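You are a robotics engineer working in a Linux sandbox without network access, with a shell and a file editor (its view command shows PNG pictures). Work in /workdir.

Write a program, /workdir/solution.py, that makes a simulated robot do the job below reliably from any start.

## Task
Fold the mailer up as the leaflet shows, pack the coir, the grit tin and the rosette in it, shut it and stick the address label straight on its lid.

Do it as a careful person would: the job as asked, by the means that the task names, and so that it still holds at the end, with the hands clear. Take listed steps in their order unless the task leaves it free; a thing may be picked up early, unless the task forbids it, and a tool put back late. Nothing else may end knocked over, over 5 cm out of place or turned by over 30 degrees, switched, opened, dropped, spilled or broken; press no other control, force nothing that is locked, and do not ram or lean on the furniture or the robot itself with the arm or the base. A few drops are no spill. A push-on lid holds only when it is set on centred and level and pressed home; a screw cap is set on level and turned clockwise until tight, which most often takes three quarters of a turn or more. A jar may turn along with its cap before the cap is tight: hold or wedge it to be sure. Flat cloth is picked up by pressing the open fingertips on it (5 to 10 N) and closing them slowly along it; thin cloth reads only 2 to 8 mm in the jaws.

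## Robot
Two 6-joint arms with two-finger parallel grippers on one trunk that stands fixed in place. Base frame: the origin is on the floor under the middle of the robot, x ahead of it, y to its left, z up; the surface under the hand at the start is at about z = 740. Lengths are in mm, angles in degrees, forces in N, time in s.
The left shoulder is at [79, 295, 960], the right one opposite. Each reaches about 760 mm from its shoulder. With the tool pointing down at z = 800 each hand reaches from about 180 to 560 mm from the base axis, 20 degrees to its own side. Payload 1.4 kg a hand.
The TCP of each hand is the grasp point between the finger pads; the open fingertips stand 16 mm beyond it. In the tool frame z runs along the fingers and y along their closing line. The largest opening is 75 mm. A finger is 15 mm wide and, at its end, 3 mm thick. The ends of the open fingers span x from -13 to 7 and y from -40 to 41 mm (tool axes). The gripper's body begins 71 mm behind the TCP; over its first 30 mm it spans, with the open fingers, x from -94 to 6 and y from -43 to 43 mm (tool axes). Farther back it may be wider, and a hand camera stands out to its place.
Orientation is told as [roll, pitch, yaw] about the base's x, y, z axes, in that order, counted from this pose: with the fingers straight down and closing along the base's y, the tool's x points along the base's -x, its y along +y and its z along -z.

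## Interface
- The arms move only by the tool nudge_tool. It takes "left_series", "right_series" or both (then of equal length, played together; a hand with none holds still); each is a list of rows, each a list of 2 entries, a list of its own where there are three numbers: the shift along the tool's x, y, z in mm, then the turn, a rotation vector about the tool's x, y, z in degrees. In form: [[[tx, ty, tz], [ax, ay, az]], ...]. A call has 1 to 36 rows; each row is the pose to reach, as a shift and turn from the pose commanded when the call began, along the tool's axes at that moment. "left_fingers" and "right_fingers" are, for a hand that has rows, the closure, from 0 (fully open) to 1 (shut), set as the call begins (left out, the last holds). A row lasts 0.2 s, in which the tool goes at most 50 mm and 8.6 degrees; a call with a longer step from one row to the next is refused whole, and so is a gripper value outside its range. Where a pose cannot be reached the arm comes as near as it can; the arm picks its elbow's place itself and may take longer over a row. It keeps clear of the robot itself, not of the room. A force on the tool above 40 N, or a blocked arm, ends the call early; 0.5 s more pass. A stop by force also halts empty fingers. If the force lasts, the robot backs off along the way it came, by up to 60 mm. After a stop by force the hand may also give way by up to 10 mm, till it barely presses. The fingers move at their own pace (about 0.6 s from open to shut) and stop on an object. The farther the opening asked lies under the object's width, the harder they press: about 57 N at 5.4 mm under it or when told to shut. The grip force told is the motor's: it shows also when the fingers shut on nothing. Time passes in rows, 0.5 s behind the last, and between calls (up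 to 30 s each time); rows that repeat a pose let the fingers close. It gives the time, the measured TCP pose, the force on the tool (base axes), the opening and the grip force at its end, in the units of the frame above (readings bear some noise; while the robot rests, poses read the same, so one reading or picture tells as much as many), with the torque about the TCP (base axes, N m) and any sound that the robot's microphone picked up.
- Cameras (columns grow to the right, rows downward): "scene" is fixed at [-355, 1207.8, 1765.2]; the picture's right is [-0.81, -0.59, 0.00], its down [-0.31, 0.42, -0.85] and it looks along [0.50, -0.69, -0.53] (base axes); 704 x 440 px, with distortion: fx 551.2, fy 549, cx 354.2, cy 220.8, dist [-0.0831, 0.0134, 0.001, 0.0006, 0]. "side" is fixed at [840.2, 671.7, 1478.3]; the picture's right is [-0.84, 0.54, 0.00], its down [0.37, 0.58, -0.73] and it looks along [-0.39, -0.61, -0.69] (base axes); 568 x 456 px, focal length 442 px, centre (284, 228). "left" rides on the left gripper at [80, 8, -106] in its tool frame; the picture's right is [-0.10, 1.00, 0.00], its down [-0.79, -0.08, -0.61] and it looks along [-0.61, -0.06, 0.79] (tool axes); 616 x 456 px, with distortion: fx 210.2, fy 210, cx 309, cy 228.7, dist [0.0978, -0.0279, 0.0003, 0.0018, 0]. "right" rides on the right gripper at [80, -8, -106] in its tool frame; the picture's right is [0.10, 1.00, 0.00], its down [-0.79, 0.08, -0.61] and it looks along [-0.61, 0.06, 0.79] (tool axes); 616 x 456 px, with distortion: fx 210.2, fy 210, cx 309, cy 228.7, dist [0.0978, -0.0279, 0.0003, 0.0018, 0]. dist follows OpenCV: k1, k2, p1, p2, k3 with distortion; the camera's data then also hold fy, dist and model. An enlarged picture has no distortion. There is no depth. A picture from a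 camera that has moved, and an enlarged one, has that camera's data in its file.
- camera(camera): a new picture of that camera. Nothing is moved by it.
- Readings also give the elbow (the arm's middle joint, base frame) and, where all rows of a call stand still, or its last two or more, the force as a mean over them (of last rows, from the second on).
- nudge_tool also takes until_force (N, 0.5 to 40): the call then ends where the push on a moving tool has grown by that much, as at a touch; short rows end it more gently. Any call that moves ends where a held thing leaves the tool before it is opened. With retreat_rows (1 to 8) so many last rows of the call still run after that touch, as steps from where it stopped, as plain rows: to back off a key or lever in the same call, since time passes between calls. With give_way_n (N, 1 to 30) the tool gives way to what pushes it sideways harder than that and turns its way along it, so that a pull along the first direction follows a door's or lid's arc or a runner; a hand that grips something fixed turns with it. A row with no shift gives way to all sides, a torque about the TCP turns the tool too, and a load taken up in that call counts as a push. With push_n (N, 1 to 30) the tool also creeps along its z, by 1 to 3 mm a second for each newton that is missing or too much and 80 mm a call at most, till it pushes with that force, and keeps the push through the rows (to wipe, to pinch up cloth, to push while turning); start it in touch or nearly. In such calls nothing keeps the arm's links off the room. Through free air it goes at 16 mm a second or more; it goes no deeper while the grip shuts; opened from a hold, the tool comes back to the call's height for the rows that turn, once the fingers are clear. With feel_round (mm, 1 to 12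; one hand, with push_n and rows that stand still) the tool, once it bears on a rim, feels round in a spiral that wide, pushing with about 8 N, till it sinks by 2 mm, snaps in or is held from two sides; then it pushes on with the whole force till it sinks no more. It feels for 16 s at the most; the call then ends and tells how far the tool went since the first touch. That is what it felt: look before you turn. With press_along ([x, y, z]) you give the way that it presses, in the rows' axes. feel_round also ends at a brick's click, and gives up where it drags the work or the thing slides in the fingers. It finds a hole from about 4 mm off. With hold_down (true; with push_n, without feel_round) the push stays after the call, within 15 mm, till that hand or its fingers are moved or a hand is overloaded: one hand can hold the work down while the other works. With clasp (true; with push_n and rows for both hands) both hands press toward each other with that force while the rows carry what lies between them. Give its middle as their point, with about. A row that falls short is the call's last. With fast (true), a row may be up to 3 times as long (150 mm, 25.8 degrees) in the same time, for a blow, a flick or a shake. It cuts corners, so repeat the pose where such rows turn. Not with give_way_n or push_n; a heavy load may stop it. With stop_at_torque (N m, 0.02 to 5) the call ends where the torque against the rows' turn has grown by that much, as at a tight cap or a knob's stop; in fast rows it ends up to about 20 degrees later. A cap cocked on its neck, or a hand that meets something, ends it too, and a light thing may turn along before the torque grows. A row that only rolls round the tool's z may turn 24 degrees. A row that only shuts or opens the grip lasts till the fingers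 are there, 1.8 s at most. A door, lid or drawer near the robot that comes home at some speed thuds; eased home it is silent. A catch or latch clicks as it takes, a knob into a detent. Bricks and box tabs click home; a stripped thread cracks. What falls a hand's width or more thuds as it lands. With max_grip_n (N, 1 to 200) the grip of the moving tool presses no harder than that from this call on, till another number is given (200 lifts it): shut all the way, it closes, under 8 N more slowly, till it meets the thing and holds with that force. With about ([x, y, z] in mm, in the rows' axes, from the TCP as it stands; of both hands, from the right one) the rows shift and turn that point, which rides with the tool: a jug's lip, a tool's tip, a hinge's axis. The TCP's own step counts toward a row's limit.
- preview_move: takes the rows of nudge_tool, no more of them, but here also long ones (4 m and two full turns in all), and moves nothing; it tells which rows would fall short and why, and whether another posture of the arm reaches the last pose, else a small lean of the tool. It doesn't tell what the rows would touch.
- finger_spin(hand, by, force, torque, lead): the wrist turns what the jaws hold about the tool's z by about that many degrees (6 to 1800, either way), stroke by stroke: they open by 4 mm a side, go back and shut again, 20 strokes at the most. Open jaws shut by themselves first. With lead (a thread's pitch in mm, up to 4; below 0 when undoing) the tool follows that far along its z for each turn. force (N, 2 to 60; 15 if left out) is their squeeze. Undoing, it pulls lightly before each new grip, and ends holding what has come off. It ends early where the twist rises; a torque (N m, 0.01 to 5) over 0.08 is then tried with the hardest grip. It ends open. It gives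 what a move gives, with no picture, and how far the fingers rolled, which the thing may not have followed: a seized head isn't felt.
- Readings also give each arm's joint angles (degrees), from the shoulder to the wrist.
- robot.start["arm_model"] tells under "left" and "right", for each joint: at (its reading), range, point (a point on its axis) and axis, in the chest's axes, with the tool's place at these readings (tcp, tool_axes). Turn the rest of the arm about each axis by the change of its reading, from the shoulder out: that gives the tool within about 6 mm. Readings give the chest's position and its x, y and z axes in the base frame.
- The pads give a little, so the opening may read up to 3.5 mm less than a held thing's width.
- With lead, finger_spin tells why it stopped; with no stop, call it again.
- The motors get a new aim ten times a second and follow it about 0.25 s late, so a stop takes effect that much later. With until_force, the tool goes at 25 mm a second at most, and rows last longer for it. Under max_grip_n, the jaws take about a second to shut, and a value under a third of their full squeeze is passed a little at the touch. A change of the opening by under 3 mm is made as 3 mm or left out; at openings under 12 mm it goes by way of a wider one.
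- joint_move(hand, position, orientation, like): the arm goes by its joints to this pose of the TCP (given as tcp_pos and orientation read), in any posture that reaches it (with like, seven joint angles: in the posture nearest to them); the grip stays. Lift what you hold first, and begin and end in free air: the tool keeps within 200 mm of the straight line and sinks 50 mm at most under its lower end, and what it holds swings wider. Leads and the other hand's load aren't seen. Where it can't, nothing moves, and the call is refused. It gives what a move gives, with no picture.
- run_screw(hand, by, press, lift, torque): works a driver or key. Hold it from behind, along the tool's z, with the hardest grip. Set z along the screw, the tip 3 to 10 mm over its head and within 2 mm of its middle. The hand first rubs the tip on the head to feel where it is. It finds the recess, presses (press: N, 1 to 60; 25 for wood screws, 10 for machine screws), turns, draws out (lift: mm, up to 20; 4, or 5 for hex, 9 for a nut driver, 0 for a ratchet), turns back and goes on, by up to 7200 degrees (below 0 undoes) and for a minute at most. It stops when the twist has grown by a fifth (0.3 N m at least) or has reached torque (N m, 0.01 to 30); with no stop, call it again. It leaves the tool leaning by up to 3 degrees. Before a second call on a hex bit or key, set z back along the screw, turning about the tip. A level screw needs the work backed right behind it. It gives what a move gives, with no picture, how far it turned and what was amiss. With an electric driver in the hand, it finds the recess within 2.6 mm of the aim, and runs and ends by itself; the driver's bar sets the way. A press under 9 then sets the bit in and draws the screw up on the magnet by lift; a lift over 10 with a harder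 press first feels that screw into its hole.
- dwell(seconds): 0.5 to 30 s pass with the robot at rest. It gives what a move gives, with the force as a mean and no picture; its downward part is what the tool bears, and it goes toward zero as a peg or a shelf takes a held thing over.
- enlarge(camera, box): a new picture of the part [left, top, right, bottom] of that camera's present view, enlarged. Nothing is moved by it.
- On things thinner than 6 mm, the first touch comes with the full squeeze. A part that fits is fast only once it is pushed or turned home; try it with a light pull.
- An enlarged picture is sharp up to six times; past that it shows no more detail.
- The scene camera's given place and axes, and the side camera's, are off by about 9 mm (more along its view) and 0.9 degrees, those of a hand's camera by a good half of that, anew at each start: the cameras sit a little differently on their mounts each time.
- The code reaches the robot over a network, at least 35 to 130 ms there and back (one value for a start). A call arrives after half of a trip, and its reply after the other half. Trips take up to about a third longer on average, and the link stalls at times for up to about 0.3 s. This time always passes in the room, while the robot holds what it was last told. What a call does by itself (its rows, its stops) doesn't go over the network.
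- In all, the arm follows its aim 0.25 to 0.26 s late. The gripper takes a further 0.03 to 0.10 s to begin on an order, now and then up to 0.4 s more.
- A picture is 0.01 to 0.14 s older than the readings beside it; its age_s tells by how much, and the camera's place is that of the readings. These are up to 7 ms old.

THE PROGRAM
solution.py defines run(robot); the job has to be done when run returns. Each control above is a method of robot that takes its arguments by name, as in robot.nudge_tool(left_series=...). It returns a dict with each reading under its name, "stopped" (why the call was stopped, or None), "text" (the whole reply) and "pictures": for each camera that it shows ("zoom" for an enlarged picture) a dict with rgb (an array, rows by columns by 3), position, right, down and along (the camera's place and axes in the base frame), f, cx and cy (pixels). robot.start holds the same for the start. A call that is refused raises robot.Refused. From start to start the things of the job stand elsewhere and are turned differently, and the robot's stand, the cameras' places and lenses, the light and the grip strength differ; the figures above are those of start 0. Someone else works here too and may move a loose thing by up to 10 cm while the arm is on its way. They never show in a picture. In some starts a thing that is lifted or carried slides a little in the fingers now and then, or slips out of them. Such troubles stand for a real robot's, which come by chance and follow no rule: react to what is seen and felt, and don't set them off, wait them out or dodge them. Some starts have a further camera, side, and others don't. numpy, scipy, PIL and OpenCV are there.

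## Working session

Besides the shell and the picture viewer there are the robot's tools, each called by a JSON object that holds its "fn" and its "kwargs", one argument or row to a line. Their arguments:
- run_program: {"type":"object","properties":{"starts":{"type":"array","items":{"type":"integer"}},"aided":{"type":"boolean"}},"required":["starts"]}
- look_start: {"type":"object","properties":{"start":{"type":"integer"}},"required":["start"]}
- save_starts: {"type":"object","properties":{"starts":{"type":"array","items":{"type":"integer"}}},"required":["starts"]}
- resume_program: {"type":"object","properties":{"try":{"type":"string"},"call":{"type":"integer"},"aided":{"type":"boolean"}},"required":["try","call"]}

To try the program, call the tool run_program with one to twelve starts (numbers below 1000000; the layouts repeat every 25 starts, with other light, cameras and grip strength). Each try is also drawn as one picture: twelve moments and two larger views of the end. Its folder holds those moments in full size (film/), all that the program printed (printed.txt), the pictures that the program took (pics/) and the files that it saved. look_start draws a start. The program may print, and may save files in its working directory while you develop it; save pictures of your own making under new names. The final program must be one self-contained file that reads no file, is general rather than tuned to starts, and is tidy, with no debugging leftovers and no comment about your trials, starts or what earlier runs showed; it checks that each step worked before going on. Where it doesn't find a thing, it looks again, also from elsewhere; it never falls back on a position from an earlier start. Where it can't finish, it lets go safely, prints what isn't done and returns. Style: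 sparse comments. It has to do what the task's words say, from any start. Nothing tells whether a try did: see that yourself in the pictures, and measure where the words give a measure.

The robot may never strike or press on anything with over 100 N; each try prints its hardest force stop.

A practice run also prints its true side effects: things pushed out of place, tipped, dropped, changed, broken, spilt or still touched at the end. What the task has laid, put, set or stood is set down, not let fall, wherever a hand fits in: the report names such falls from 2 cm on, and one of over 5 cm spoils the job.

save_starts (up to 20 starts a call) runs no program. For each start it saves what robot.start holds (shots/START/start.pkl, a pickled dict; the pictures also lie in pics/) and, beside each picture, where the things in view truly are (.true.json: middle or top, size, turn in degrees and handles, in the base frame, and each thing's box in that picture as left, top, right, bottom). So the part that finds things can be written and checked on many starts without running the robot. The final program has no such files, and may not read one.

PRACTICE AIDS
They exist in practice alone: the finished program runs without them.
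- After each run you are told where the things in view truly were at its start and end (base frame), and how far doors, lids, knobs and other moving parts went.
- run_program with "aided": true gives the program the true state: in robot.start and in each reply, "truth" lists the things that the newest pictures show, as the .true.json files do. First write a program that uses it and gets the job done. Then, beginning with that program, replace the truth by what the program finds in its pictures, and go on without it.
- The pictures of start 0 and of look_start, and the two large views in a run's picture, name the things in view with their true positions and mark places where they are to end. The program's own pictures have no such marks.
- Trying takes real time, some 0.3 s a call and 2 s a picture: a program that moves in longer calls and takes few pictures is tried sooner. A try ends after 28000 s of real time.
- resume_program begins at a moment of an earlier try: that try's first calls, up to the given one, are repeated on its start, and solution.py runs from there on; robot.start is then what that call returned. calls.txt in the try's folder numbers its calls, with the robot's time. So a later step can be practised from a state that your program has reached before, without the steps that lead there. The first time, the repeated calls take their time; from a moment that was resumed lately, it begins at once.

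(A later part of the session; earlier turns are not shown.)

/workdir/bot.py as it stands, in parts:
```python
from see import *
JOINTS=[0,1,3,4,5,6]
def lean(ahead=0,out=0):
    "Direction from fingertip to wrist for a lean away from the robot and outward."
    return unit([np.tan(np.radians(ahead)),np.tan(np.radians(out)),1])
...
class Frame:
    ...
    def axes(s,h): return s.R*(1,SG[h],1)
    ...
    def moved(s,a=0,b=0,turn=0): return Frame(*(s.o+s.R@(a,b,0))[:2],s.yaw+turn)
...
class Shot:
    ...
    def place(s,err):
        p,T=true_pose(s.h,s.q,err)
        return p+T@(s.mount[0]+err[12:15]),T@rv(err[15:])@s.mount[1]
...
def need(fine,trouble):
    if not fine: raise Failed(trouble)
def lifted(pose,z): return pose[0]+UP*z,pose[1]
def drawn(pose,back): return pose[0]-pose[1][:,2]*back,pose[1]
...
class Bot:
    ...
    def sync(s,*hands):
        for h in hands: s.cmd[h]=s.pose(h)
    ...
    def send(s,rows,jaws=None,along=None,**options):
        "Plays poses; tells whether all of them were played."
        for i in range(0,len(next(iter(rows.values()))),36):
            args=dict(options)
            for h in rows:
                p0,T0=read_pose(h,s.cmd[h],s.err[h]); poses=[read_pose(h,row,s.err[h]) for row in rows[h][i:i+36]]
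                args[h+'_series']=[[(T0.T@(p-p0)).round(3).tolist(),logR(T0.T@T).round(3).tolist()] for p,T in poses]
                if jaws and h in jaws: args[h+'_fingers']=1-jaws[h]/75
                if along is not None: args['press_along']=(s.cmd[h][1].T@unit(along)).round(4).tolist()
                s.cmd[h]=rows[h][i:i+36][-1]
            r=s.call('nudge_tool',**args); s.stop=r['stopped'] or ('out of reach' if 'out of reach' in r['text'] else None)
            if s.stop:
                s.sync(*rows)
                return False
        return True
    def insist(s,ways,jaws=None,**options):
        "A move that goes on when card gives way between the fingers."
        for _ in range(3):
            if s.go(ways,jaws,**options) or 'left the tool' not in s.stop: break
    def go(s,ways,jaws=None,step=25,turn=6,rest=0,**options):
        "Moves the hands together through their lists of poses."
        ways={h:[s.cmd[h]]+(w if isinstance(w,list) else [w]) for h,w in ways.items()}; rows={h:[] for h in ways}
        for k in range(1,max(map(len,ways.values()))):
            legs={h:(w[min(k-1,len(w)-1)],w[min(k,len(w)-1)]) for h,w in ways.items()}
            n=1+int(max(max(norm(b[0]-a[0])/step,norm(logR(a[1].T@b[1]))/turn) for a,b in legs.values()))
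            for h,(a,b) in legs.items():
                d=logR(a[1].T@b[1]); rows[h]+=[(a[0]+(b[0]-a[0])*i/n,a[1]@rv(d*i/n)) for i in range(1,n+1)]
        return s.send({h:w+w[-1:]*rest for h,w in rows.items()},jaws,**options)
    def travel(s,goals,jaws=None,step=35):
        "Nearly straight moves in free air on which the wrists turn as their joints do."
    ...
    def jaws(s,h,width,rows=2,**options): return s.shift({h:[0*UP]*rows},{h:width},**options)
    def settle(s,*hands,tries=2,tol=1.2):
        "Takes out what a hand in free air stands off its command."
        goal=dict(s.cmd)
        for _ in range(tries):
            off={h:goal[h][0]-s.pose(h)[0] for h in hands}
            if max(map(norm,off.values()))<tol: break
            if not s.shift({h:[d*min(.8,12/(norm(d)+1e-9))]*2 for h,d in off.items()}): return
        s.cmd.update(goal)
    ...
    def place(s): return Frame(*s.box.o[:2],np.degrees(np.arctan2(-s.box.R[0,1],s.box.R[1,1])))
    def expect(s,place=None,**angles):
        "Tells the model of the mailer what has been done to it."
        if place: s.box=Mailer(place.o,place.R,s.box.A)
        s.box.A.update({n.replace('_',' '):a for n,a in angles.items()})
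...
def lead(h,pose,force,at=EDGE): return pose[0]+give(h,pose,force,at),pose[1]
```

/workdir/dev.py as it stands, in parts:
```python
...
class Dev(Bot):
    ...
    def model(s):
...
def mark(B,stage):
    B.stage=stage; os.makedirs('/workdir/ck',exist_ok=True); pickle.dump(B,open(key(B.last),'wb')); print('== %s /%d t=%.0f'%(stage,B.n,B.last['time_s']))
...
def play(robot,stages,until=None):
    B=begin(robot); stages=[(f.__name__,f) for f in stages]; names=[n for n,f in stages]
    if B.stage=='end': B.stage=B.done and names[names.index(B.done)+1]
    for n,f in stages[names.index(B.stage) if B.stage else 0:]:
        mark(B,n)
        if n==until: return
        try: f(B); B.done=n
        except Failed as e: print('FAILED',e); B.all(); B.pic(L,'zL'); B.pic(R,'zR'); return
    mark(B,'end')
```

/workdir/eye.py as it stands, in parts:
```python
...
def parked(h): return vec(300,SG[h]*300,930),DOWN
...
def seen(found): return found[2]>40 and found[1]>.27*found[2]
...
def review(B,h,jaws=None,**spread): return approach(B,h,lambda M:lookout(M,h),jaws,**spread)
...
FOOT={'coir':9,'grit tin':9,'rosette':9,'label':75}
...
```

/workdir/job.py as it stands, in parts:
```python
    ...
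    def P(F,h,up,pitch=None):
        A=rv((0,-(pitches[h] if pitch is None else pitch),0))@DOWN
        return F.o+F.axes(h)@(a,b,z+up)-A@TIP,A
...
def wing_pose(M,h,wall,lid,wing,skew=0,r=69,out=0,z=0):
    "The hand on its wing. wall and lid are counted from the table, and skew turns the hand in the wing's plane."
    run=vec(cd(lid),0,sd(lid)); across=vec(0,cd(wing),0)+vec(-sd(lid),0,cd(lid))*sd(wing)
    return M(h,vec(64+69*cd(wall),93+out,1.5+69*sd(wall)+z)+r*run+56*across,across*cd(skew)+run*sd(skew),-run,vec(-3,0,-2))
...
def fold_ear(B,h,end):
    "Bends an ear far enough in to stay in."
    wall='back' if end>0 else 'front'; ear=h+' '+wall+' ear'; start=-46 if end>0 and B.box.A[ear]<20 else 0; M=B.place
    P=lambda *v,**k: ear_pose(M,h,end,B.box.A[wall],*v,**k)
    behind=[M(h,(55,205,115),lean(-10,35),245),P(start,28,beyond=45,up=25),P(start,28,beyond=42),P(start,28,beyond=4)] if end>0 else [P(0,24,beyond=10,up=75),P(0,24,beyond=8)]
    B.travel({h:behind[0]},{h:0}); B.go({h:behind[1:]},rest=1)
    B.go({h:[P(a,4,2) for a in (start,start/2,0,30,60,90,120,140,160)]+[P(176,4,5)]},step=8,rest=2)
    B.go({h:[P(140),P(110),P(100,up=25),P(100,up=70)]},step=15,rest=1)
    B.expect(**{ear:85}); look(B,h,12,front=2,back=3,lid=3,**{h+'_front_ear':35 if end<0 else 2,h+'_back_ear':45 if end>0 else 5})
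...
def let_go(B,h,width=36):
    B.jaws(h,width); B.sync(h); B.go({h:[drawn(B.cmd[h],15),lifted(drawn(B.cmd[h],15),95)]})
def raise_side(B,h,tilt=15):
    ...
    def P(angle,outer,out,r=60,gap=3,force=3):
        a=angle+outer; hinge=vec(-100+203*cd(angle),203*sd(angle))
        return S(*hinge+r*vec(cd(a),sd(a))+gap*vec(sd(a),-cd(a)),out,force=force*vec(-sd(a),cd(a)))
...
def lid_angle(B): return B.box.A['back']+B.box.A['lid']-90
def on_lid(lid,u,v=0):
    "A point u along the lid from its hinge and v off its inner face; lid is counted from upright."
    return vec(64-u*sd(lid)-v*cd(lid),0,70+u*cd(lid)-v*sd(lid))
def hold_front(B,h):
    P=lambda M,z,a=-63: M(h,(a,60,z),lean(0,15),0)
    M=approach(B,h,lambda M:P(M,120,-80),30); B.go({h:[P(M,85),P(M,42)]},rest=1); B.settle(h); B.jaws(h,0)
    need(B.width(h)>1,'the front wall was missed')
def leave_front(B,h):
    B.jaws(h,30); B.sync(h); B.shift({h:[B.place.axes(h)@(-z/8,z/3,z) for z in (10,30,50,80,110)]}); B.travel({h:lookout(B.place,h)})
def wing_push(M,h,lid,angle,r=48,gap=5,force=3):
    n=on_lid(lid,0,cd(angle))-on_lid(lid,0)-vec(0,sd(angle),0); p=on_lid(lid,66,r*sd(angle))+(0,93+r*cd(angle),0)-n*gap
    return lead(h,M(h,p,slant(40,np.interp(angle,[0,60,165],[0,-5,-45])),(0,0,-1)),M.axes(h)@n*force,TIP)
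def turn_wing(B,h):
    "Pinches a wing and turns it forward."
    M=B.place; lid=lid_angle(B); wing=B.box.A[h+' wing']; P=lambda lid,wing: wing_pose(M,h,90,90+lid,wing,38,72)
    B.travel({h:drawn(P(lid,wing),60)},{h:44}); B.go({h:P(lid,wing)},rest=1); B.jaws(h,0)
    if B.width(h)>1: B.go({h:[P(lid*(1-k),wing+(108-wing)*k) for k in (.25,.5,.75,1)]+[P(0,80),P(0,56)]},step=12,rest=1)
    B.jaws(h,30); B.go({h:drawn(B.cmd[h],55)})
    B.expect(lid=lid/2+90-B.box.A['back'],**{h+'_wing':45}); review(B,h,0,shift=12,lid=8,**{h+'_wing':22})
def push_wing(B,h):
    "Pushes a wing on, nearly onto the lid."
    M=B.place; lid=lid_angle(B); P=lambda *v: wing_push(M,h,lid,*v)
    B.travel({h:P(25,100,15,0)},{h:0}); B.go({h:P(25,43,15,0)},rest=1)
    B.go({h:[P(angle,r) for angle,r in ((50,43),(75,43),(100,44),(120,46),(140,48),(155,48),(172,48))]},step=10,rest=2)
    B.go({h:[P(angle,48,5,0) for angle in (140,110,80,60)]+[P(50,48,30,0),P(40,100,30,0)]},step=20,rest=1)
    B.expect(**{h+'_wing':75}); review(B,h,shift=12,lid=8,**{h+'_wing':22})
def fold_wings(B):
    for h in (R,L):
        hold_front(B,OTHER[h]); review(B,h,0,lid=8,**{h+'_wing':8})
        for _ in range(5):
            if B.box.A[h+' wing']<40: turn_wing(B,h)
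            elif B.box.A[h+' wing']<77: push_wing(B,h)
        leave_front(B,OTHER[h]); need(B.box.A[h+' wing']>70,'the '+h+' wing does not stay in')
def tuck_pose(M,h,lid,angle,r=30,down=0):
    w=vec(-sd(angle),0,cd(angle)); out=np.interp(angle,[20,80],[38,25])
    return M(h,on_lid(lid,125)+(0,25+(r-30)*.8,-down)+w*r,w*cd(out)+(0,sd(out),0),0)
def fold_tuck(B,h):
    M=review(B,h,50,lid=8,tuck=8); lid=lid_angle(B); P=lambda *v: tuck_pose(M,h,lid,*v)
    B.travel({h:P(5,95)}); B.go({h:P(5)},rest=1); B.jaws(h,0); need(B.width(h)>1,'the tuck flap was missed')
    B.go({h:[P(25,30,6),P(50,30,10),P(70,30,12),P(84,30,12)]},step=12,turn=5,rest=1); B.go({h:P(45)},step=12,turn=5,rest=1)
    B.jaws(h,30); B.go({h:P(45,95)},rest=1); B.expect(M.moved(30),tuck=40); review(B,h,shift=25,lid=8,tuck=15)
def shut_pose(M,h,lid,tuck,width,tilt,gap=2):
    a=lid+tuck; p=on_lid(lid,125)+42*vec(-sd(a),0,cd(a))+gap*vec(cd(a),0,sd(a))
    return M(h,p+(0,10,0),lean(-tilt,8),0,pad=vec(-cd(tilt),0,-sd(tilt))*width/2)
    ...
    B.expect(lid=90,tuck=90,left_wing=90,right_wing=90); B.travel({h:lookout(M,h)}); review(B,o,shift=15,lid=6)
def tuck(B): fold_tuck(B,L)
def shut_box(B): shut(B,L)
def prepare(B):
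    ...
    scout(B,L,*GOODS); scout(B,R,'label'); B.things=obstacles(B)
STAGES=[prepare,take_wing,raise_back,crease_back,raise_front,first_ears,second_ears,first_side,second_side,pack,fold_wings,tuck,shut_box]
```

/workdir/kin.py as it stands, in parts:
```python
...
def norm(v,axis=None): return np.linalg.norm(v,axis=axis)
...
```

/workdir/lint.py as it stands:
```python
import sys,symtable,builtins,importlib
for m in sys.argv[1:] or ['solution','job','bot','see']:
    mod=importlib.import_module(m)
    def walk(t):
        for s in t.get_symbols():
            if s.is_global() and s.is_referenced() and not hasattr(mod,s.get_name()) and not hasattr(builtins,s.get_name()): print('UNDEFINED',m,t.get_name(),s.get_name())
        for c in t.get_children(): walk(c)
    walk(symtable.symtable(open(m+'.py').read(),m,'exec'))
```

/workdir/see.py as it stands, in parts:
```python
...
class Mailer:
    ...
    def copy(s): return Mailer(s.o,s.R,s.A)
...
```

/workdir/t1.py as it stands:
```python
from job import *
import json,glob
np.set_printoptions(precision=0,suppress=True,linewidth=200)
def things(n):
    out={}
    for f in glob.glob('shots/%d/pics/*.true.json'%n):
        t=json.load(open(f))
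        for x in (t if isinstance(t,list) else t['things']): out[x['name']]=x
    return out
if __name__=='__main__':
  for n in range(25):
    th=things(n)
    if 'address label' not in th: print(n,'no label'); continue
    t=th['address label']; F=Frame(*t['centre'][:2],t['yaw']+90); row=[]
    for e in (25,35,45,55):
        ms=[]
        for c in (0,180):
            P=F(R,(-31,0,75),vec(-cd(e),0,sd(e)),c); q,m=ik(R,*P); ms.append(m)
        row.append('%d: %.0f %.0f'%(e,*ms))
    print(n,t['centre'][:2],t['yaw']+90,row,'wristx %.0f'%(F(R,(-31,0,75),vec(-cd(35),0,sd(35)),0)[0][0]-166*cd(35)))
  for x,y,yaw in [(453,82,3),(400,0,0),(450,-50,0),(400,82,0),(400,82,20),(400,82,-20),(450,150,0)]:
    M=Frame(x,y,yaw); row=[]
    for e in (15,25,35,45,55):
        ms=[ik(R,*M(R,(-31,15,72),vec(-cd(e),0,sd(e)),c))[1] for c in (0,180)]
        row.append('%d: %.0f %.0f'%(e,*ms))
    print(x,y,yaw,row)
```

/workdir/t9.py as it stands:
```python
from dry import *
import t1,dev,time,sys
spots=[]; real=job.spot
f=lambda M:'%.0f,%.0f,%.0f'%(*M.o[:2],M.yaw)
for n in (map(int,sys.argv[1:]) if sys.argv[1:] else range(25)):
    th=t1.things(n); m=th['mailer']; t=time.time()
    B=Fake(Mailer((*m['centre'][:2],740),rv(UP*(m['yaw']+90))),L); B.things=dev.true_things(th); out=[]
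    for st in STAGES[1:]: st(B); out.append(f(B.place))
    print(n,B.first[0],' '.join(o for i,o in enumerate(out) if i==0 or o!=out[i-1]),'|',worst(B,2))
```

```bash
cd /workdir && ./lg | grep -v "sett\|hold_front\|leave_front\|approach"
```

```text
== fold_wings /347 t=600
355 fold_wings:295 LOOK R q0.45 err -1 2 r-0.6 t0 lid=-18/-18? Rwin=0/0?
356 turn_wing:282 trav R 92 188 160 F -10 -2 0 w43.7
357 turn_wing:282 go R 77 140 121 F 9 0 -1 w43.7
358 turn_wing:282 jaws R 79 140 121 F 0 0 0 w2
359 turn_wing:283 go R 16 84 126 F -3 5 -1 w2 lid=-3 Rwin=101 x=376 !! right ..(row 20: the arm would meet the other arm; short by 8.0 mm and 8.0 degrees)
360 turn_wing:284 jaws R 19 86 128 F -2 4 -1 w30 lid=-8 Rwin=85
361 turn_wing:284 go R 18 86 128 F -1 1 -2 w30 !! right ..(row 1: the arm would meet the other arm; short by 18.0 mm and 0.0 degrees)
364 turn_wing:285 LOOK R q0.13 err -18 110 r24.1 t10 lid=-15/-8? Rwin=83/44
365 look:58 go R 63 114 174 F 4 -11 -6 w2 y=-29
366 look:58 trav R 63 114 174 F 4 -11 -6 w2
367 look:58 trav R 65 116 174 F 7 -15 -6 w2 Rwin=42 x=334 yaw=-31
368 turn_wing:285 LOOK R q0.12 err 1 117 r29.7 t10 lid=-8/-8? Rwin=77/42
369 look:58 go R 64 115 173 F 4 -12 -6 w2
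370 look:58 trav R 55 108 196 F 9 -14 -10 w2 Rwin=38 x=327 y=-46 yaw=-35 tilt=15
371 look:58 trav R 55 109 197 F 8 -16 -9 w2 x=324 yaw=-38
372 turn_wing:285 LOOK R q0.15 err -29 123 r25.9 t16 lid=8/-8? Rwin=58/36
373 look:58 go R 54 109 197 F 5 -13 -9 w2 Rwin=36 x=321 y=-48
374 look:58 trav R 47 104 219 F 5 -14 -18 w2 Rwin=31 x=315 y=-62 yaw=-44 tilt=21
375 look:58 trav R 44 103 222 F 9 -17 -9 w2 x=312 y=-64
FAILED the mailer is not to be seen as it should be
  ALL front 91 | back 89 | lid -8 | left front ear 90 | left back ear 90 | left outer 90 | left top 86 | left inner 94 | right front ear 90 | right back ear 90 | right wing 30 | right outer 90 | right top 86 | right inner 93 | M [311.8 -64.1] -45
377 702.4 s camera
```

```bash
cd /workdir && grep -n "def balls" -A22 model.py; grep -rh "would meet\|robot's body" runs/*/log.txt | sed 's/.*!! //' | cut -c1-150 | sort | uniq -c | sort -rn | head; sed -n 358,362p runs/149_start13/calls.txt
```

```text
78:def balls(h,pose):
79-    v=[28,-48,-26,54,-4,52,42,-89,44]
80-    q,m=ik(h,*pose); P,A,T=fk(h,q); x4=A[4]*SG[h]; z4=unit(P[3]-P[4]); p=pose[0]; S=[]
81-    def cap(a,b,rad,n): S.extend(np.r_[a+(b-a)*t,rad] for t in np.linspace(0,1,n))
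82-    cap(P[2],P[3],v[0],10); cap(P[3],P[3]+x4*v[1]-z4*v[2],v[3],3); cap(P[4]+x4*v[4],P[4]+x4*v[5],v[6],4); cap(p+T@(-44,0,-166),p+T@(-44,0,v[7]),v[8],4)
83-    return np.array(S)
84-def arms(pl,pr):
85-    A,Bq=balls(L,pl),balls(R,pr)
86-    return round((np.linalg.norm(A[:,None,:3]-Bq[:,:3],axis=-1)-A[:,3:]-Bq[:,3]).min())
87-def wrist(h,pose,A,M,names=('lid','tuck','wingL','wingR')):
88-    S=balls(h,pose)[:17]; out=[]
89-    for n in names:
90-        X=cloud(n,A)@M.R.T+M.o
91-        out.append(((np.linalg.norm(X[:,None]-S[:,:3],axis=-1)-S[:,3]+6).min(),n))
92-    return sorted(out)
      4   SHORT ["left hand out of reach, approached as far as the arm can: row 1 (row 1: the arm would meet the robot's body; short by 4.0 mm and 0.0 degrees
      3   SHORT left hand out of reach, approached as far as the arm can: row 1 (row 1: the arm would meet the other arm; short by 8.0 mm and 1.0 degrees)
      3   SHORT left hand out of reach, approached as far as the arm can: row 1 (row 1: the arm would meet the other arm; short by 6.0 mm and 1.0 degrees)
      3   SHORT left hand out of reach, approached as far as the arm can: row 1 (row 1: the arm would meet the other arm; short by 4.0 mm and 0.0 degrees)
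      3   SHORT ["right hand out of reach, approached as far as the arm can: row 1 (row 1: the arm would meet the robot's body; short by 4.0 mm and 0.0 degree
      2   SHORT right  (row 1: the arm would meet the robot's body; short by 0.0 mm and 0.0 degrees)
      2   SHORT left hand out of reach, approached as far as the arm can: row 1 (row 1: the arm would meet the robot's body; short by 6.0 mm and 0.0 degrees)
      2   SHORT left hand out of reach, approached as far as the arm can: row 1 (row 1: the arm would meet the other arm; short by 22.0 mm and 0.0 degrees)
      2   SHORT left hand out of reach, approached as far as the arm can: row 1 (row 1: the arm would meet the other arm; short by 18.0 mm and 0.0 degrees)
      2   SHORT left hand out of reach, approached as far as the arm can: row 1 (row 1: the arm would meet the other arm; short by 14.0 mm and 0.0 degrees)
358 618.2 s nudge_tool
359 622.9 s nudge_tool
360 624.0 s nudge_tool
361 624.8 s nudge_tool
362 627.2 s nudge_tool
```

```bash
cd /workdir && cat > dry.py <<'E'
"dry run of stages: IK margins by line for given places"
import sys, job, eye, bot, dev, t1, collections, model
from job import *
class Fake(Bot):
    def __init__(s,box,first,th=None):
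        s.err={h:np.zeros(18) for h in SG}; s.cmd={h:parked(h) for h in SG}; s.pressed={}; s.stop=None; s.box=box; s.first=first; s.rows=[]; s.both=[]; s.w={L:0,R:0}
        s.last={L+'_moment':[-9,0,0],R+'_moment':[9,0,0]}; th=th or t1.things(13)
        s.seen={k:Frame(*th[n]['centre'][:2],th[n]['yaw']+90*(k=='label')) for k,n in zip(FOOT,('coir','grit tin','rosette','address label'))}
    def pose(s,h): return s.cmd[h]
    def force(s,h): return vec(0,0,30)
    def width(s,h): return 70 if sys._getframe(1).f_code.co_name=='pry' else 50
    def feel(s,h,force=8): s.cmd[h]=lifted(s.cmd[h],-8)
    def reaches(s,h,pose): return True
    def judge_thing(s,*a): pass
    def send(s,rows,jaws=None,**k):
        f=sys._getframe(1)
        while not f.f_code.co_filename.endswith('job.py'): f=f.f_back
        s.w.update(jaws or {})
        for i in range(len(next(iter(rows.values())))): s.both.append(('%s:%d'%(f.f_code.co_name,f.f_lineno),*[rows[h][i] if h in rows else s.cmd[h] for h in SG]))
        for h,w in rows.items(): s.cmd[h]=w[-1]; s.rows+=[('%s:%d%s'%(f.f_code.co_name,f.f_lineno,h[0].upper()),h,p,s.w[h],s.box.copy()) for p in w]
        return True
def nolook(B,h,*a,**k):
    if B.box.A['back']>95 and B.box.A['front']>80: B.box.A['back']=90
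    return B.place
job.look=eye.look=nolook
job.need=lambda *a:None
job.scout=lambda *a:None
def close_in(B,h,name,pose,jaws): B.travel({h:pose(B.seen[name])},{h:jaws}); return B.seen[name]
job.close_in=close_in
def unpacked(B,real=job.unpacked):
    B.shot=lambda h:type('S',(),{'view':lambda s,e:None})(); job.spy=lambda *a,**k:B.place; return real(B)
job.unpacked=unpacked
def costed(M): M.cost=0; return M
def dry(first,place,stages=None,things=None):
    if things is None: job.spot=lambda B,x,*a,**k:costed(Frame(x,*place))
    B=Fake(Mailer((380,place[0],740),rv(UP*place[1])),first); B.things=things
    for f in stages or STAGES[1:]: f(B)
    return B
def worst(B,lim=4):
    W={}
    for tag,h,p,w,box in B.rows:
        q,m=ik(h,*p); j=np.minimum(q-LIMITS[:,0],LIMITS[:,1]-q)
        if m<W.get(tag,(lim,))[0]: W[tag]=m,'J%d'%(j.argmin()+1) if j.min()<=m+1e-6 else 'far'
    return ' '.join('%s %.0f%s'%(t,*v) for t,v in W.items())
def arms(B,lim=25):
    W={}
    for tag,pl,pr in B.both[::2]: W[tag]=min(W.get(tag,999),model.arms(pl,pr))
    return ' '.join('%s[%d]'%kv for kv in W.items() if kv[1]<lim)
if __name__=='__main__':
    B=dry(L,(40,0)); print(worst(B)); print(arms(B,40))
E
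sed -i "s/B=Fake(Mailer((\*m\['centre'\]\[:2\],740),rv(UP\*(m\['yaw'\]+90))),L)/B=Fake(Mailer((*m['centre'][:2],740),rv(UP*(m['yaw']+90))),L,th)/; s/'|',worst(B,2))/'|',worst(B,1),'|',arms(B,12))/" t9.py
python3 dry.py; python3 - <<'E'
from dry import *
M=Frame(376,43,0)
for b,out,ahead in ((60,15,0),(72,22,0),(72,25,8)):
  print([model.arms(M(L,(-63,b,42),lean(ahead,out),0),wing_pose(M,R,90,88,w,38,72)) for w in (70,80,90,100,108)],model.arms(M(L,(-63,b,42),lean(ahead,out),0),drawn(wing_pose(M,R,90,88,100,38,72),10)))
E
```

```text
fold_ear:148L -3far fold_ear:148R 1far turn_wing:282R -4J4 fold_tuck:306L 4J4 shut:314L 1far
turn_wing:283[-18] push_wing:290[38] shut:319[36]
[74, 57, 39, 7, -17] 4
[113, 96, 75, 43, 19] 40
[127, 111, 80, 47, 21] 46
```

```bash
cd /workdir && python3 - <<'E'
s=open('bot.py').read()
s=s.replace("from see import *\n","from see import *\nimport re\n")
s=s.replace("""            if s.stop:
                s.sync(*rows)
""","""            if s.stop:
                s.sync(*rows); s.row=i+int((re.findall(r'row (\\d+)',r['text']) or [1])[0])
""")
s=s.replace('''        "Moves the hands together through their lists of poses."
        ways={h:[s.cmd[h]]+(w if isinstance(w,list) else [w]) for h,w in ways.items()}; rows={h:[] for h in ways}
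''','''        "Moves the hands together through their lists of poses, and passes over those that are out of reach."
        ways={h:[s.cmd[h]]+(w if isinstance(w,list) else [w]) for h,w in ways.items()}; rows={h:[] for h in ways}; leg=[]
''')
s=s.replace("""for a,b in legs.values()))
""","""for a,b in legs.values())); leg+=[k]*n
""")
s=s.replace("""        return s.send({h:w+w[-1:]*rest for h,w in rows.items()},jaws,**options)
""","""        if s.send({h:w+w[-1:]*rest for h,w in rows.items()},jaws,**options): return True
        k=leg[min(s.row,len(leg))-1]
        return s.stop=='out of reach' and k<leg[-1] and s.go({h:w[k+1:] or w[-1:] for h,w in ways.items()},jaws,step,turn,rest,**options)
    def leave(s,h,way,**options):
        "A move that has to take a hand clear of the card."
        s.go({h:way},**options); end=way[-1] if isinstance(way,list) else way
        need(norm(s.pose(h)[0]-end[0])<30,'the '+h+' hand did not get clear')
""")
open('bot.py','w').write(s)
s=open('job.py').read()
s=s.replace("P=lambda M,z,a=-63: M(h,(a,60,z),lean(0,15),0)","P=lambda M,z,a=-63: M(h,(a,66,z),lean(0,23),0)")
s=s.replace("wing=B.box.A[h+' wing']; P=lambda lid,wing","wing=max(B.box.A[h+' wing'],-lid/2); P=lambda lid,wing")
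s=s.replace("wing+(108-wing)*k","wing+(104-wing)*k")
s=s.replace("B.jaws(h,30); B.go({h:drawn(B.cmd[h],55)})","B.jaws(h,30); B.leave(h,drawn(B.cmd[h],55))")
s=s.replace("B.jaws(h,30); B.go({h:P(45,95)},rest=1)","B.jaws(h,30); B.leave(h,P(45,95),rest=1)")
s=s.replace("B.go({h:[drawn(B.cmd[h],15),lifted(drawn(B.cmd[h],15),95)]})","B.leave(h,[drawn(B.cmd[h],15),lifted(drawn(B.cmd[h],15),95)])")
s=s.replace("M(h,(55,205,115),lean(-10,35),245)","M(h,(45,205,112),lean(-14,32),245)")
open('job.py','w').write(s)
E
python3 lint.py job bot; python3 dry.py; python3 hits.py hold_front,turn_wing,push_wing skip=base lid=-10 back=90 front=90 left_outer=90 right_outer=90 left_top=90 right_top=90 left_inner=90 right_inner=90 left_back_ear=90 right_back_ear=90 left_front_ear=90 right_front_ear=90 skip=wing,base,ear
```

```text
fold_ear:148L -3far fold_ear:148R 1far fold_tuck:306L 4J4 shut:314L 1far
turn_wing:283[28] shut:319[36]
hold_front:272L front/tip -2 @-63,66,42; front/fin -2 @-63,66,42
push_wing:290R lid/tip -0 @72,48,140; tuck/roo 0 @72,48,140; lid/fin 6 @72,48,140; tuck/fin 6 @72,48,140; tuck/bod 3 @72,48,140
hold_front:272R front/tip -2 @-63,66,42; front/fin -2 @-63,66,42
push_wing:290L lid/tip 5 @66,47,141; tuck/roo 5 @66,47,141; tuck/bod 6 @66,47,141
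```

{"fn": "resume_program", "kwargs": {
  "try": "147_start13",
  "call": 347,
  "aided": true
}}

```text
start 13: the program ran to its end; ended at 733 s after 63 calls; force stops 0; side effects: none; picture: runs/150_start13/film.png
truly, at the start (base frame, mm): mailer middle [409.0, 68.0, 741.0], turned -92.0 degrees; coir middle [368.0, 440.0, 760.0], turned 103.0 degrees; mailer inside top [413.0, 68.0, 743.0], turned -92.0 degrees; grit tin middle [451.0, 459.0, 760.0], turned 103.0 degrees; rosette middle [533.0, 477.0, 766.0], turned 103.0 degrees; address label middle [503.0, -289.0, 815.0], turned -79.0 degrees; label feeder middle [539.0, -282.0, 777.0], turned -79.0 degrees; mailer right inner wall middle [403.0, -145.0, 741.0], turned to 0.0 degrees (shut 90.0, open 0.0); goods board middle [451.0, 459.0, 744.0], turned 103.0 degrees; mailer right wall top middle [404.0, -107.0, 741.0], turned to 0.0 degrees (shut 90.0, open 0.0); mailer right front ear middle [308.0, -58.0, 741.0], turned to -0.0 degrees (shut 90.0, open 0.0); mailer right outer wall middle [405.0, -70.0, 741.0], turned to 0.0 degrees (shut 90.0, open 0.0); mailer right back ear middle [502.0, -63.0, 741.0], turned to 0.0 degrees (shut 90.0, open 0.0); mailer left inner wall middle [415.0, 281.0, 741.0], turned to 0.0 degrees (shut 90.0, open 0.0)
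truly, at the end (base frame, mm): mailer middle [391.0, 39.0, 741.0], turned -92.0 degrees; coir middle [384.0, -6.0, 754.0], turned -92.0 degrees; mailer inside top [395.0, 39.0, 743.0], turned -92.0 degrees; grit tin middle [388.0, 55.0, 754.0], turned 27.0 degrees; rosette middle [390.0, 101.0, 760.0], turned 92.0 degrees; address label middle [503.0, -289.0, 815.0], turned -79.0 degrees; mailer tuck flap middle [504.0, 34.0, 959.0], turned to 0.1 degrees (shut 90.0, open 0.0); mailer lid middle [475.0, 35.0, 870.0], turned to -17.1 degrees (shut 90.0, open 0.0); mailer left lid wing middle [455.0, 132.0, 879.0], turned to 80.4 degrees (shut 90.0, open 0.0); mailer right lid wing middle [448.0, -61.0, 878.0], turned to 77.5 degrees (shut 90.0, open 0.0); mailer right wall top middle [387.0, -61.0, 811.0], turned to 85.8 degrees (shut 90.0, open 0.0); mailer right outer wall middle [387.0, -65.0, 776.0], turned to 89.6 degrees (shut 90.0, open 0.0); mailer right inner wall middle [387.0, -58.0, 777.0], turned to 93.6 degrees (shut 90.0, open 0.0); mailer left wall top middle [395.0, 139.0, 811.0], turned to 85.6 degrees (shut 90.0, open 0.0); mailer back wall middle [456.0, 36.0, 776.0], turned to 89.1 degrees (shut 90.0, open 0.0); mailer left inner wall middle [395.0, 135.0, 777.0], turned to 93.8 degrees (shut 90.0, open 0.0)
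truly, parts that move: mailer right inner wall turns from 90 (shut) to 0 (open) degrees: 0 at the start, 0 to 93.6 on the way, 93.6 at the end; mailer right wall top turns from 90 (shut) to 0 (open) degrees: 0 at the start, 0 to 86.2 on the way, 85.8 at the end; mailer right front ear turns from 90 (shut) to 0 (open) degrees: -0 at the start, -0 to 89.6 on the way, 89.6 at the end; mailer right outer wall turns from 90 (shut) to 0 (open) degrees: 0 at the start, 0 to 89.6 on the way, 89.6 at the end; mailer right back ear turns from 90 (shut) to 0 (open) degrees: 0 at the start, 0 to 89.6 on the way, 89.6 at the end; mailer left inner wall turns from 90 (shut) to 0 (open) degrees: 0 at the start, 0 to 93.8 on the way, 93.8 at the end; mailer left wall top turns from 90 (shut) to 0 (open) degrees: 85.5 at the start, 85.5 to 85.6 on the way, 85.6 at the end; mailer lid turns from 90 (shut) to 0 (open) degrees: -17.9 at the start, -24.5 to -1.8 on the way, -17.1 at the end
```

```bash
cd /workdir && ./lg | grep -v "sett\|hold_front\|leave_front\|approach"
```

```text
== fold_wings /347 t=600
355 fold_wings:295 LOOK R q0.44 err -2 1 r-0.4 t0 lid=-18/-18? Ltop=92/86 Rwin=1/0?
356 turn_wing:282 trav R 78 185 165 F -4 0 0 w43.7
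357 turn_wing:282 go R 70 137 128 F 1 1 2 w43.7
358 turn_wing:282 jaws R 74 136 128 F -5 0 1 w2 Rwin=10
359 turn_wing:283 go R 25 118 128 F 2 -2 2 w2 Rwin=57
360 turn_wing:284 jaws R 25 118 128 F -1 0 -1 w30 Rwin=52
361 turn_wing:284 leav R -8 138 164 F 3 -3 0 w30 Rwin=50
363 turn_wing:285 LOOK R q0.43 err -1 -1 r-0.6 t0 lid=-11/-10 Rwin=48/50
364 push_wing:289 trav R 42 194 140 F -7 -2 1 w0
365 push_wing:289 go R 66 141 135 F -7 2 0 w0
366 push_wing:290 go R 65 53 135 F -6 5 1 w0 lid=-24 Rwin=150 x=377
367 push_wing:291 go R 33 192 142 F 7 0 -2 w0 Rwin=78
369 push_wing:292 LOOK R q0.44 err -1 1 r-0.1 t0 lid=-19/-24? Rwin=79/78
380 fold_wings:295 LOOK L q0.53 err -1 0 r-0.7 t0 lid=-18/-17 Lwin=7/1?
381 turn_wing:282 trav L 83 181 163 F -5 -2 -1 w43.7
382 turn_wing:282 go L 74 135 124 F 9 2 -1 w43.7
383 turn_wing:282 jaws L 76 135 124 F 2 0 -1 w2 Lwin=9
384 turn_wing:283 go L 28 117 125 F -6 1 -1 w2 lid=-2 Lwin=56
385 turn_wing:284 jaws L 27 116 126 F -5 1 1 w30 lid=-10 Lwin=51
386 turn_wing:284 leav L -3 139 165 F 4 -3 1 w30 Lwin=49
388 turn_wing:285 LOOK L q0.48 err -1 0 r-0.0 t0 lid=-11/-10 Lwin=48/49
389 push_wing:289 trav L 46 191 138 F -7 -3 1 w0
390 push_wing:289 go L 67 137 135 F -6 -1 0 w0
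391 push_wing:290 go L 66 47 139 F -5 3 1 w0 lid=-17 Lwin=58
392 push_wing:291 go L 34 190 139 F 6 2 -1 w0 Lwin=44
394 push_wing:292 LOOK L q0.52 err 1 3 r-0.2 t0 lid=-17/-17 Lwin=46/44
395 push_wing:289 trav L 57 194 140 F -6 -3 -1 w0
396 push_wing:289 go L 79 141 133 F -7 -1 0 w0
397 push_wing:290 go L 70 49 134 F -6 4 1 w0 lid=-24 Lwin=155
398 push_wing:291 go L 46 192 143 F 7 2 -2 w0 Lwin=80
400 push_wing:292 LOOK L q0.55 err 0 1 r-0.4 t0 lid=-18/-17 Lwin=83/80
== tuck /403 t=724
405 fold_tuck:304 LOOK L q0.59 err -1 -1 r-0.9 t0 lid=-18/-17? tuck=0/0?
406 fold_tuck:305 trav L 97 76 282 F 2 -1 1 w50.3
407 fold_tuck:305 go L 96 23 219 F -1 1 3 w50.3 lid=-21
408 fold_tuck:305 jaws L 98 21 218 F 1 0 2 w0 lid=-17
FAILED the tuck flap was missed
  ALL front 90 | back 89 | lid -17 | left front ear 90 | left back ear 90 | left wing 80 | left outer 90 | left top 86 | left inner 94 | right front ear 90 | right back ear 90 | right wing 78 | right outer 90 | right top 86 | right inner 94 | M [381.5  41.5] -
410 733.4 s camera
```

```bash
cd /workdir && python3 - <<'E'
s=open('job.py').read()
old=s[s.index("def wing_push("):s.index("def turn_wing")]
s=s.replace(old,'')
old=s[s.index("def push_wing(B,h)"):s.index("def fold_wings")]
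new='''def squeeze_wing(B,h):
    "The front finger pushes a wing inward, and the jaws press it onto the lid."
    M=B.place; lid=lid_angle(B); run=on_lid(lid,1)-on_lid(lid,0)
    def P(b,ahead,width,force=0):
        pose=M(h,on_lid(lid,68,ahead-width/2)+(0,b,0),run*sd(36)+(0,cd(36),0),-run)
        return lead(h,pose,M.axes(h)@(0,-force,0),TIP)
    B.travel({h:drawn(P(150,36,60),45)},{h:60}); B.go({h:P(150,36,60)},rest=1); B.settle(h); B.go({h:P(75,34,60,2)},step=10,rest=1)
    for b,ahead,width in ((64,28,42),(58,18,26),(56,7,10)): B.insist({h:P(b,ahead,width,2)},{h:width},rest=2)
    B.jaws(h,0,5,max_grip_n=18); B.insist({h:P(62,22,40)},{h:40},max_grip_n=200); B.leave(h,[P(105,30,40),drawn(P(130,30,40),50)])
    B.expect(**{h+'_wing':85}); review(B,h,0,shift=12,lid=8,**{h+'_wing':22})
'''
s=s.replace(old,new).replace("push_wing(B,h)","squeeze_wing(B,h)")
s=s.replace("[P(lid*(1-k),wing+(104-wing)*k) for k in (.25,.5,.75,1)]+[P(0,80),P(0,56)]","[P(lid+(8-lid)*k,wing+(104-wing)*k) for k in (.25,.5,.75,1)]+[P(4,80),P(0,56)]")
old=s[s.index("def tuck_pose"):s.index("def shut_pose")]
new='''def tuck_pose(M,h,lid,angle,back=0,down=0):
    "The hand on the tuck flap, whose angle is counted from upright."
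    way=lambda a: vec(-sd(a),0,cd(a)); out=np.interp(angle,[20,80],[38,25])
    return drawn(M(h,on_lid(lid,125)+45*way(angle)-15*way(max(angle,3))+(0,25,-down),way(max(angle,3))*cd(out)+(0,sd(out),0),0),back)
def fold_tuck(B,h):
    M=review(B,h,56,lid=8,tuck=8); lid=lid_angle(B); now=lid+B.box.A['tuck']; P=lambda *v: tuck_pose(M,h,*v)
    B.travel({h:P(lid,now,70)}); B.go({h:P(lid,now)},rest=1); B.jaws(h,0); need(B.width(h)>1,'the tuck flap was missed')
    B.go({h:[P(lid/2,25,0,6),P(0,50,0,10),P(0,70,0,12),P(0,84,0,12)]},step=12,turn=5,rest=1); B.go({h:P(0,45)},step=12,turn=5,rest=1)
    B.jaws(h,30); B.leave(h,P(0,45,70),rest=1); B.expect(M.moved(25),lid=0,tuck=40); review(B,h,shift=25,lid=8,tuck=15)
'''
s=s.replace(old,new)
open('job.py','w').write(s)
E
python3 lint.py job bot; python3 dry.py
```

```text
fold_ear:148L -3far fold_ear:148R 1far fold_tuck:307L 3J4
turn_wing:280[30] shut:320[36]
```

{"fn": "resume_program", "kwargs": {
  "try": "147_start13",
  "call": 347,
  "aided": true
}}

```text
start 13: the program ran to its end; ended at 750 s after 81 calls; force stops 0; side effects: none; picture: runs/151_start13/film.png
truly, at the start (base frame, mm): mailer middle [409.0, 68.0, 741.0], turned -92.0 degrees; coir middle [368.0, 440.0, 760.0], turned 103.0 degrees; mailer inside top [413.0, 68.0, 743.0], turned -92.0 degrees; grit tin middle [451.0, 459.0, 760.0], turned 103.0 degrees; rosette middle [533.0, 477.0, 766.0], turned 103.0 degrees; address label middle [503.0, -289.0, 815.0], turned -79.0 degrees; label feeder middle [539.0, -282.0, 777.0], turned -79.0 degrees; mailer right inner wall middle [403.0, -145.0, 741.0], turned to 0.0 degrees (shut 90.0, open 0.0); goods board middle [451.0, 459.0, 744.0], turned 103.0 degrees; mailer right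 wall top middle [404.0, -107.0, 741.0], turned to 0.0 degrees (shut 90.0, open 0.0); mailer right front ear middle [308.0, -58.0, 741.0], turned to -0.0 degrees (shut 90.0, open 0.0); mailer right outer wall middle [405.0, -70.0, 741.0], turned to 0.0 degrees (shut 90.0, open 0.0); mailer right back ear middle [502.0, -63.0, 741.0], turned to 0.0 degrees (shut 90.0, open 0.0); mailer left inner wall middle [415.0, 281.0, 741.0], turned to 0.0 degrees (shut 90.0, open 0.0)
truly, at the end (base frame, mm): mailer middle [485.0, 35.0, 741.0], turned -89.0 degrees; coir middle [472.0, -13.0, 754.0], turned -88.0 degrees; mailer inside top [489.0, 36.0, 743.0], turned -89.0 degrees; grit tin middle [470.0, 49.0, 754.0], turned 29.0 degrees; rosette middle [472.0, 96.0, 760.0], turned 99.0 degrees; address label middle [503.0, -289.0, 815.0], turned -79.0 degrees; mailer tuck flap middle [535.0, 36.0, 963.0], turned to 25.9 degrees (shut 90.0, open 0.0); mailer lid middle [548.0, 37.0, 873.0], turned to -1.2 degrees (shut 90.0, open 0.0); mailer left lid wing middle [521.0, 125.0, 874.0], turned to 96.3 degrees (shut 90.0, open 0.0); mailer right lid wing middle [525.0, -60.0, 874.0], turned to 80.2 degrees (shut 90.0, open 0.0); mailer right front ear middle [452.0, -65.0, 775.0], turned to 89.6 degrees (shut 90.0, open 0.0); mailer right wall top middle [487.0, -65.0, 811.0], turned to 85.6 degrees (shut 90.0, open 0.0); mailer left wall top middle [483.0, 136.0, 811.0], turned to 85.6 degrees (shut 90.0, open 0.0); mailer right outer wall middle [487.0, -68.0, 776.0], turned to 89.6 degrees (shut 90.0, open 0.0); mailer right inner wall middle [487.0, -61.0, 777.0], turned to 93.8 degrees (shut 90.0, open 0.0); mailer back wall middle [548.0, 37.0, 776.0], turned to 90.8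 degrees (shut 90.0, open 0.0)
truly, parts that move: mailer right inner wall turns from 90 (shut) to 0 (open) degrees: 0 at the start, 0 to 93.8 on the way, 93.8 at the end; mailer right wall top turns from 90 (shut) to 0 (open) degrees: 0 at the start, 0 to 86.2 on the way, 85.6 at the end; mailer right front ear turns from 90 (shut) to 0 (open) degrees: -0 at the start, -0 to 89.6 on the way, 89.6 at the end; mailer right outer wall turns from 90 (shut) to 0 (open) degrees: 0 at the start, 0 to 89.6 on the way, 89.6 at the end; mailer right back ear turns from 90 (shut) to 0 (open) degrees: 0 at the start, 0 to 89.6 on the way, 89.6 at the end; mailer left inner wall turns from 90 (shut) to 0 (open) degrees: 0 at the start, 0 to 93.8 on the way, 93.8 at the end; mailer left wall top turns from 90 (shut) to 0 (open) degrees: 85.5 at the start, 85.5 to 85.6 on the way, 85.6 at the end; mailer lid turns from 90 (shut) to 0 (open) degrees: -17.9 at the start, -17.9 to 24 on the way, -1.2 at the end
```

```bash
cd /workdir && ./lg | grep -v "sett\|hold_front\|leave_front\|approach"
```

```text
== fold_wings /347 t=600
355 fold_wings:295 LOOK R q0.44 err -1 1 r-0.6 t0 lid=-18/-18? Rwin=1/0?
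356 turn_wing:279 trav R 76 185 165 F -9 -1 0 w43.7
357 turn_wing:279 go R 70 137 129 F 1 1 2 w43.7
358 turn_wing:279 jaws R 73 137 127 F -1 0 2 w2 Rwin=10
359 turn_wing:280 go R 26 118 127 F 0 -2 -3 w2 Rwin=57
360 turn_wing:281 jaws R 25 117 127 F -1 0 -3 w30 Rwin=50
361 turn_wing:281 leav R -8 138 165 F 3 -2 0 w30
363 turn_wing:282 LOOK R q0.43 err -1 1 r-0.4 t0 lid=-7/-5 Rwin=48/50
364 squeeze_wing:289 trav R 66 189 163 F -8 -2 0 w59.7
365 squeeze_wing:289 go R 63 153 139 F 1 0 2 w59.7
367 squeeze_wing:289 go R 59 75 138 F -9 4 1 w59.7 lid=-12 Rwin=117
368 squeeze_wing:290 insi R 57 64 138 F 1 2 2 w41.7 Rwin=132 x=379
369 squeeze_wing:290 insi R 61 63 138 F -4 3 2 w33.1 lid=-10 Rwin=141 y=45
370 squeeze_wing:290 insi R 62 63 137 F -9 4 1 w33.1 yaw=2
371 squeeze_wing:291 jaws R 62 62 138 F 3 4 3 w33.5
372 squeeze_wing:291 insi R 63 69 135 F -6 1 -1 w39 Rwin=135
373 squeeze_wing:291 leav R 59 176 162 F 0 0 -2 w40.6 Rwin=80
375 squeeze_wing:292 LOOK R q0.41 err -2 2 r-0.6 t0 lid=-13/-12 Rwin=82/80?
386 fold_wings:295 LOOK L q0.49 err -1 1 r-0.2 t0 lid=-15/-11 Lwin=5/1 Linn=88/94
387 turn_wing:279 trav L 76 184 162 F -8 -2 -1 w44.5
388 turn_wing:279 go L 70 137 124 F 8 1 -1 w44.5
389 turn_wing:279 jaws L 72 136 124 F 8 1 0 w2 Lwin=6
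390 turn_wing:280 go L 28 117 125 F -3 -1 -1 w2 lid=-1 Lwin=56 y=47
391 turn_wing:281 jaws L 29 114 127 F -2 0 0 w30 lid=-5 Lwin=49
392 turn_wing:281 leav L 1 139 164 F 4 -2 0 w30
394 turn_wing:282 LOOK L q0.51 err 1 2 r-0.6 t0 lid=-6/-5 Lwin=48/49 Linn=88/94
395 squeeze_wing:289 trav L 70 187 161 F -3 -2 0 w59.3
396 squeeze_wing:289 go L 65 151 134 F 8 2 -1 w59.3
399 squeeze_wing:289 go L 60 78 141 F 7 3 0 w59.3 lid=-11 Lwin=113 y=44
400 squeeze_wing:290 insi L 57 68 142 F 7 2 -1 w42.5 Lwin=126
401 squeeze_wing:290 insi L 61 63 143 F -5 3 -1 w24.6 lid=-6 Lwin=147
402 squeeze_wing:290 insi L 66 61 143 F -2 3 1 w9.8 Lwin=169
403 squeeze_wing:291 jaws L 66 61 143 F 1 3 1 w7 Lwin=172
404 squeeze_wing:291 insi L 65 69 142 F -8 -1 0 w40.2 lid=-9 Lwin=136
405 squeeze_wing:291 leav L 62 177 170 F -8 -2 -1 w40.2 Lwin=97
407 squeeze_wing:292 LOOK L q0.52 err 0 2 r-0.1 t0 lid=-12/-10 Lwin=96/97 Linn=88/94
== tuck /410 t=718
412 fold_tuck:305 LOOK L q0.55 err -1 1 r-0.4 t0 lid=-12/-10 tuck=2/-0? Linn=88/94
413 fold_tuck:306 trav L 94 68 282 F -11 2 -4 w56.6
414 fold_tuck:306 go L 92 24 226 F 6 -3 2 w56.6
415 fold_tuck:306 jaws L 86 23 227 F 5 -1 3 w2 tuck=12 Rtop=86 x=388 yaw=-2
416 fold_tuck:307 go L -20 25 189 F 1 1 4 w2 lid=24 tuck=58 x=439 y=39 yaw=10
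417 fold_tuck:307 go L -42 22 233 F -3 3 0 w2 lid=13 tuck=19 x=477 y=43 yaw=4 tilt=15
418 fold_tuck:308 jaws L -42 23 234 F 0 0 2 w30 back=91 tuck=25 y=40 yaw=2 tilt=8 !! left h..(row 1: the arm can't take that pose from this posture; short by 0.0 mm and 4.0 degrees)
419 fold_tuck:308 leav L -93 70 246 F -1 -1 -4 w30 lid=1 tilt=0
422 fold_tuck:308 LOOK L q0.29 err -29 0 r-1.7 t0 lid=-11/1? tuck=38/27? Linn=88/94
424 fold_tuck:308 LOOK L q0.59 err -1 -1 r-0.7 t0 lid=2/1? tuck=27/27 Linn=88/94
== shut_box /424 t=744
425 shut:315 trav L 69 57 267 F -3 2 0 w74.9 lid=-1 !! left h..(row 13: joint 4 at its end (1 is at the shoulder); short by 6.0 mm and 1.0 degrees)
426 shut:315 trav L 68 31 274 F -1 0 -3 w74.9 !! left h..(row 4: joint 4 at its end (1 is at the shoulder); short by 20.0 mm and 2.0 degrees)
FAILED a hand did not get through: out of reach
  ALL front 90 | back 91 | tuck 26 | left front ear 90 | left back ear 90 | left wing 96 | left outer 90 | left top 86 | left inner 94 | right front ear 90 | right back ear 90 | right wing 80 | right outer 90 | right top 86 | right inner 94 | M [475.6  39.5] 2
428 750.0 s camera
```

```bash
cd /workdir && python3 - <<'E'
s=open('job.py').read()
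old=s[s.index("        pose=M(h,on_lid(lid,68,ahead"):s.index("def tuck_pose")]
new='''        pose=M(h,on_lid(lid,64,ahead-width/2)+(0,b,0),run*sd(24)+(0,cd(24),0),-run)
        return lead(h,pose,M.axes(h)@(0,-force,0),TIP)
    B.travel({h:drawn(P(150,36,60),45)},{h:60}); B.go({h:P(150,36,60)},rest=1); B.settle(h); B.go({h:[P(75,34,60,2),P(50,26,60,2)]},step=10,rest=1)
    for b,ahead,width in ((40,22,42),(38,19,29),(38,15,19)): B.insist({h:P(b,ahead,width,1)},{h:width},rest=2)
    B.insist({h:P(50,28,46)},{h:46}); B.leave(h,[P(105,32,46),drawn(P(130,32,46),50)])
    B.expect(**{h+'_wing':85}); review(B,h,0,shift=12,lid=8,**{h+'_wing':22})
def fold_wing(B,h):
    review(B,h,0,lid=8,**{h+'_wing':8})
    for _ in range(5):
        if B.box.A[h+' wing']<40: turn_wing(B,h)
        elif B.box.A[h+' wing']<78: squeeze_wing(B,h)
    need(B.box.A[h+' wing']>70,'the '+h+' wing does not stay in')
def fold_flaps(B):
    hold_front(B,L); fold_wing(B,R); leave_front(B,L); hold_front(B,R); fold_wing(B,L)
    mark(B,'tuck')  #D
def tuck(B):  #D
    for _ in range(3):
        if B.box.A['tuck']<30: fold_tuck(B,L)
    leave_front(B,R); need(B.box.A['tuck']>25,'the tuck flap does not stay in')
'''
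s=s.replace(old,new).replace("def tuck(B): fold_tuck(B,L)\n","").replace("pack,fold_wings,tuck","pack,fold_flaps,tuck").replace("    mark(B,'tuck')  #D\n","")
s=s.replace("B.expect(M.moved(25),lid=0,tuck=40); review(B,h,shift=25,lid=8,tuck=15)","B.expect(lid=0,tuck=40); review(B,h,shift=12,lid=8,tuck=15)")
open('job.py','w').write(s)
s=open('dev.py').read()
s=s.replace("    if B.stage=='end'","    B.stage={'fold_wings':'fold_flaps'}.get(B.stage,B.stage)\n    if B.stage=='end'")
open('dev.py','w').write(s)
E
python3 lint.py job bot; python3 dry.py; python3 hits.py squeeze_wing skip=wing,base,ear lid=-8 back=90 front=90 left_outer=90 right_outer=90 left_top=90 right_top=90 left_inner=90 right_inner=90
```

```text
fold_ear:148L -3far fold_ear:148R 1far squeeze_wing:289L 3J6 fold_tuck:312L 3J4
turn_wing:280[30] fold_tuck:312[16] fold_tuck:313[32] shut:325[36]
squeeze_wing:289R tuck/bod -2 @79,48,134
squeeze_wing:290R lid/bod 1 @71,37,135; tuck/bod -12 @71,37,135; lid/tip 5 @70,37,135; lid/fin 6 @70,37,135; lid/roo 7 @70,37,135; tuck/fin 6 @70,37,135; tuck/roo 5 @70,37,135
squeeze_wing:291R tuck/bod -0 @71,50,134
squeeze_wing:289L tuck/bod -2 @73,47,136
squeeze_wing:290L lid/bod 1 @65,37,135; tuck/bod -12 @65,37,135; lid/tip -2 @64,37,135; lid/fin -3 @64,37,135; lid/roo -3 @64,37,135; tuck/fin -4 @64,37,135; tuck/roo -5 @64,37,135
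squeeze_wing:291L tuck/bod -0 @65,50,134
```

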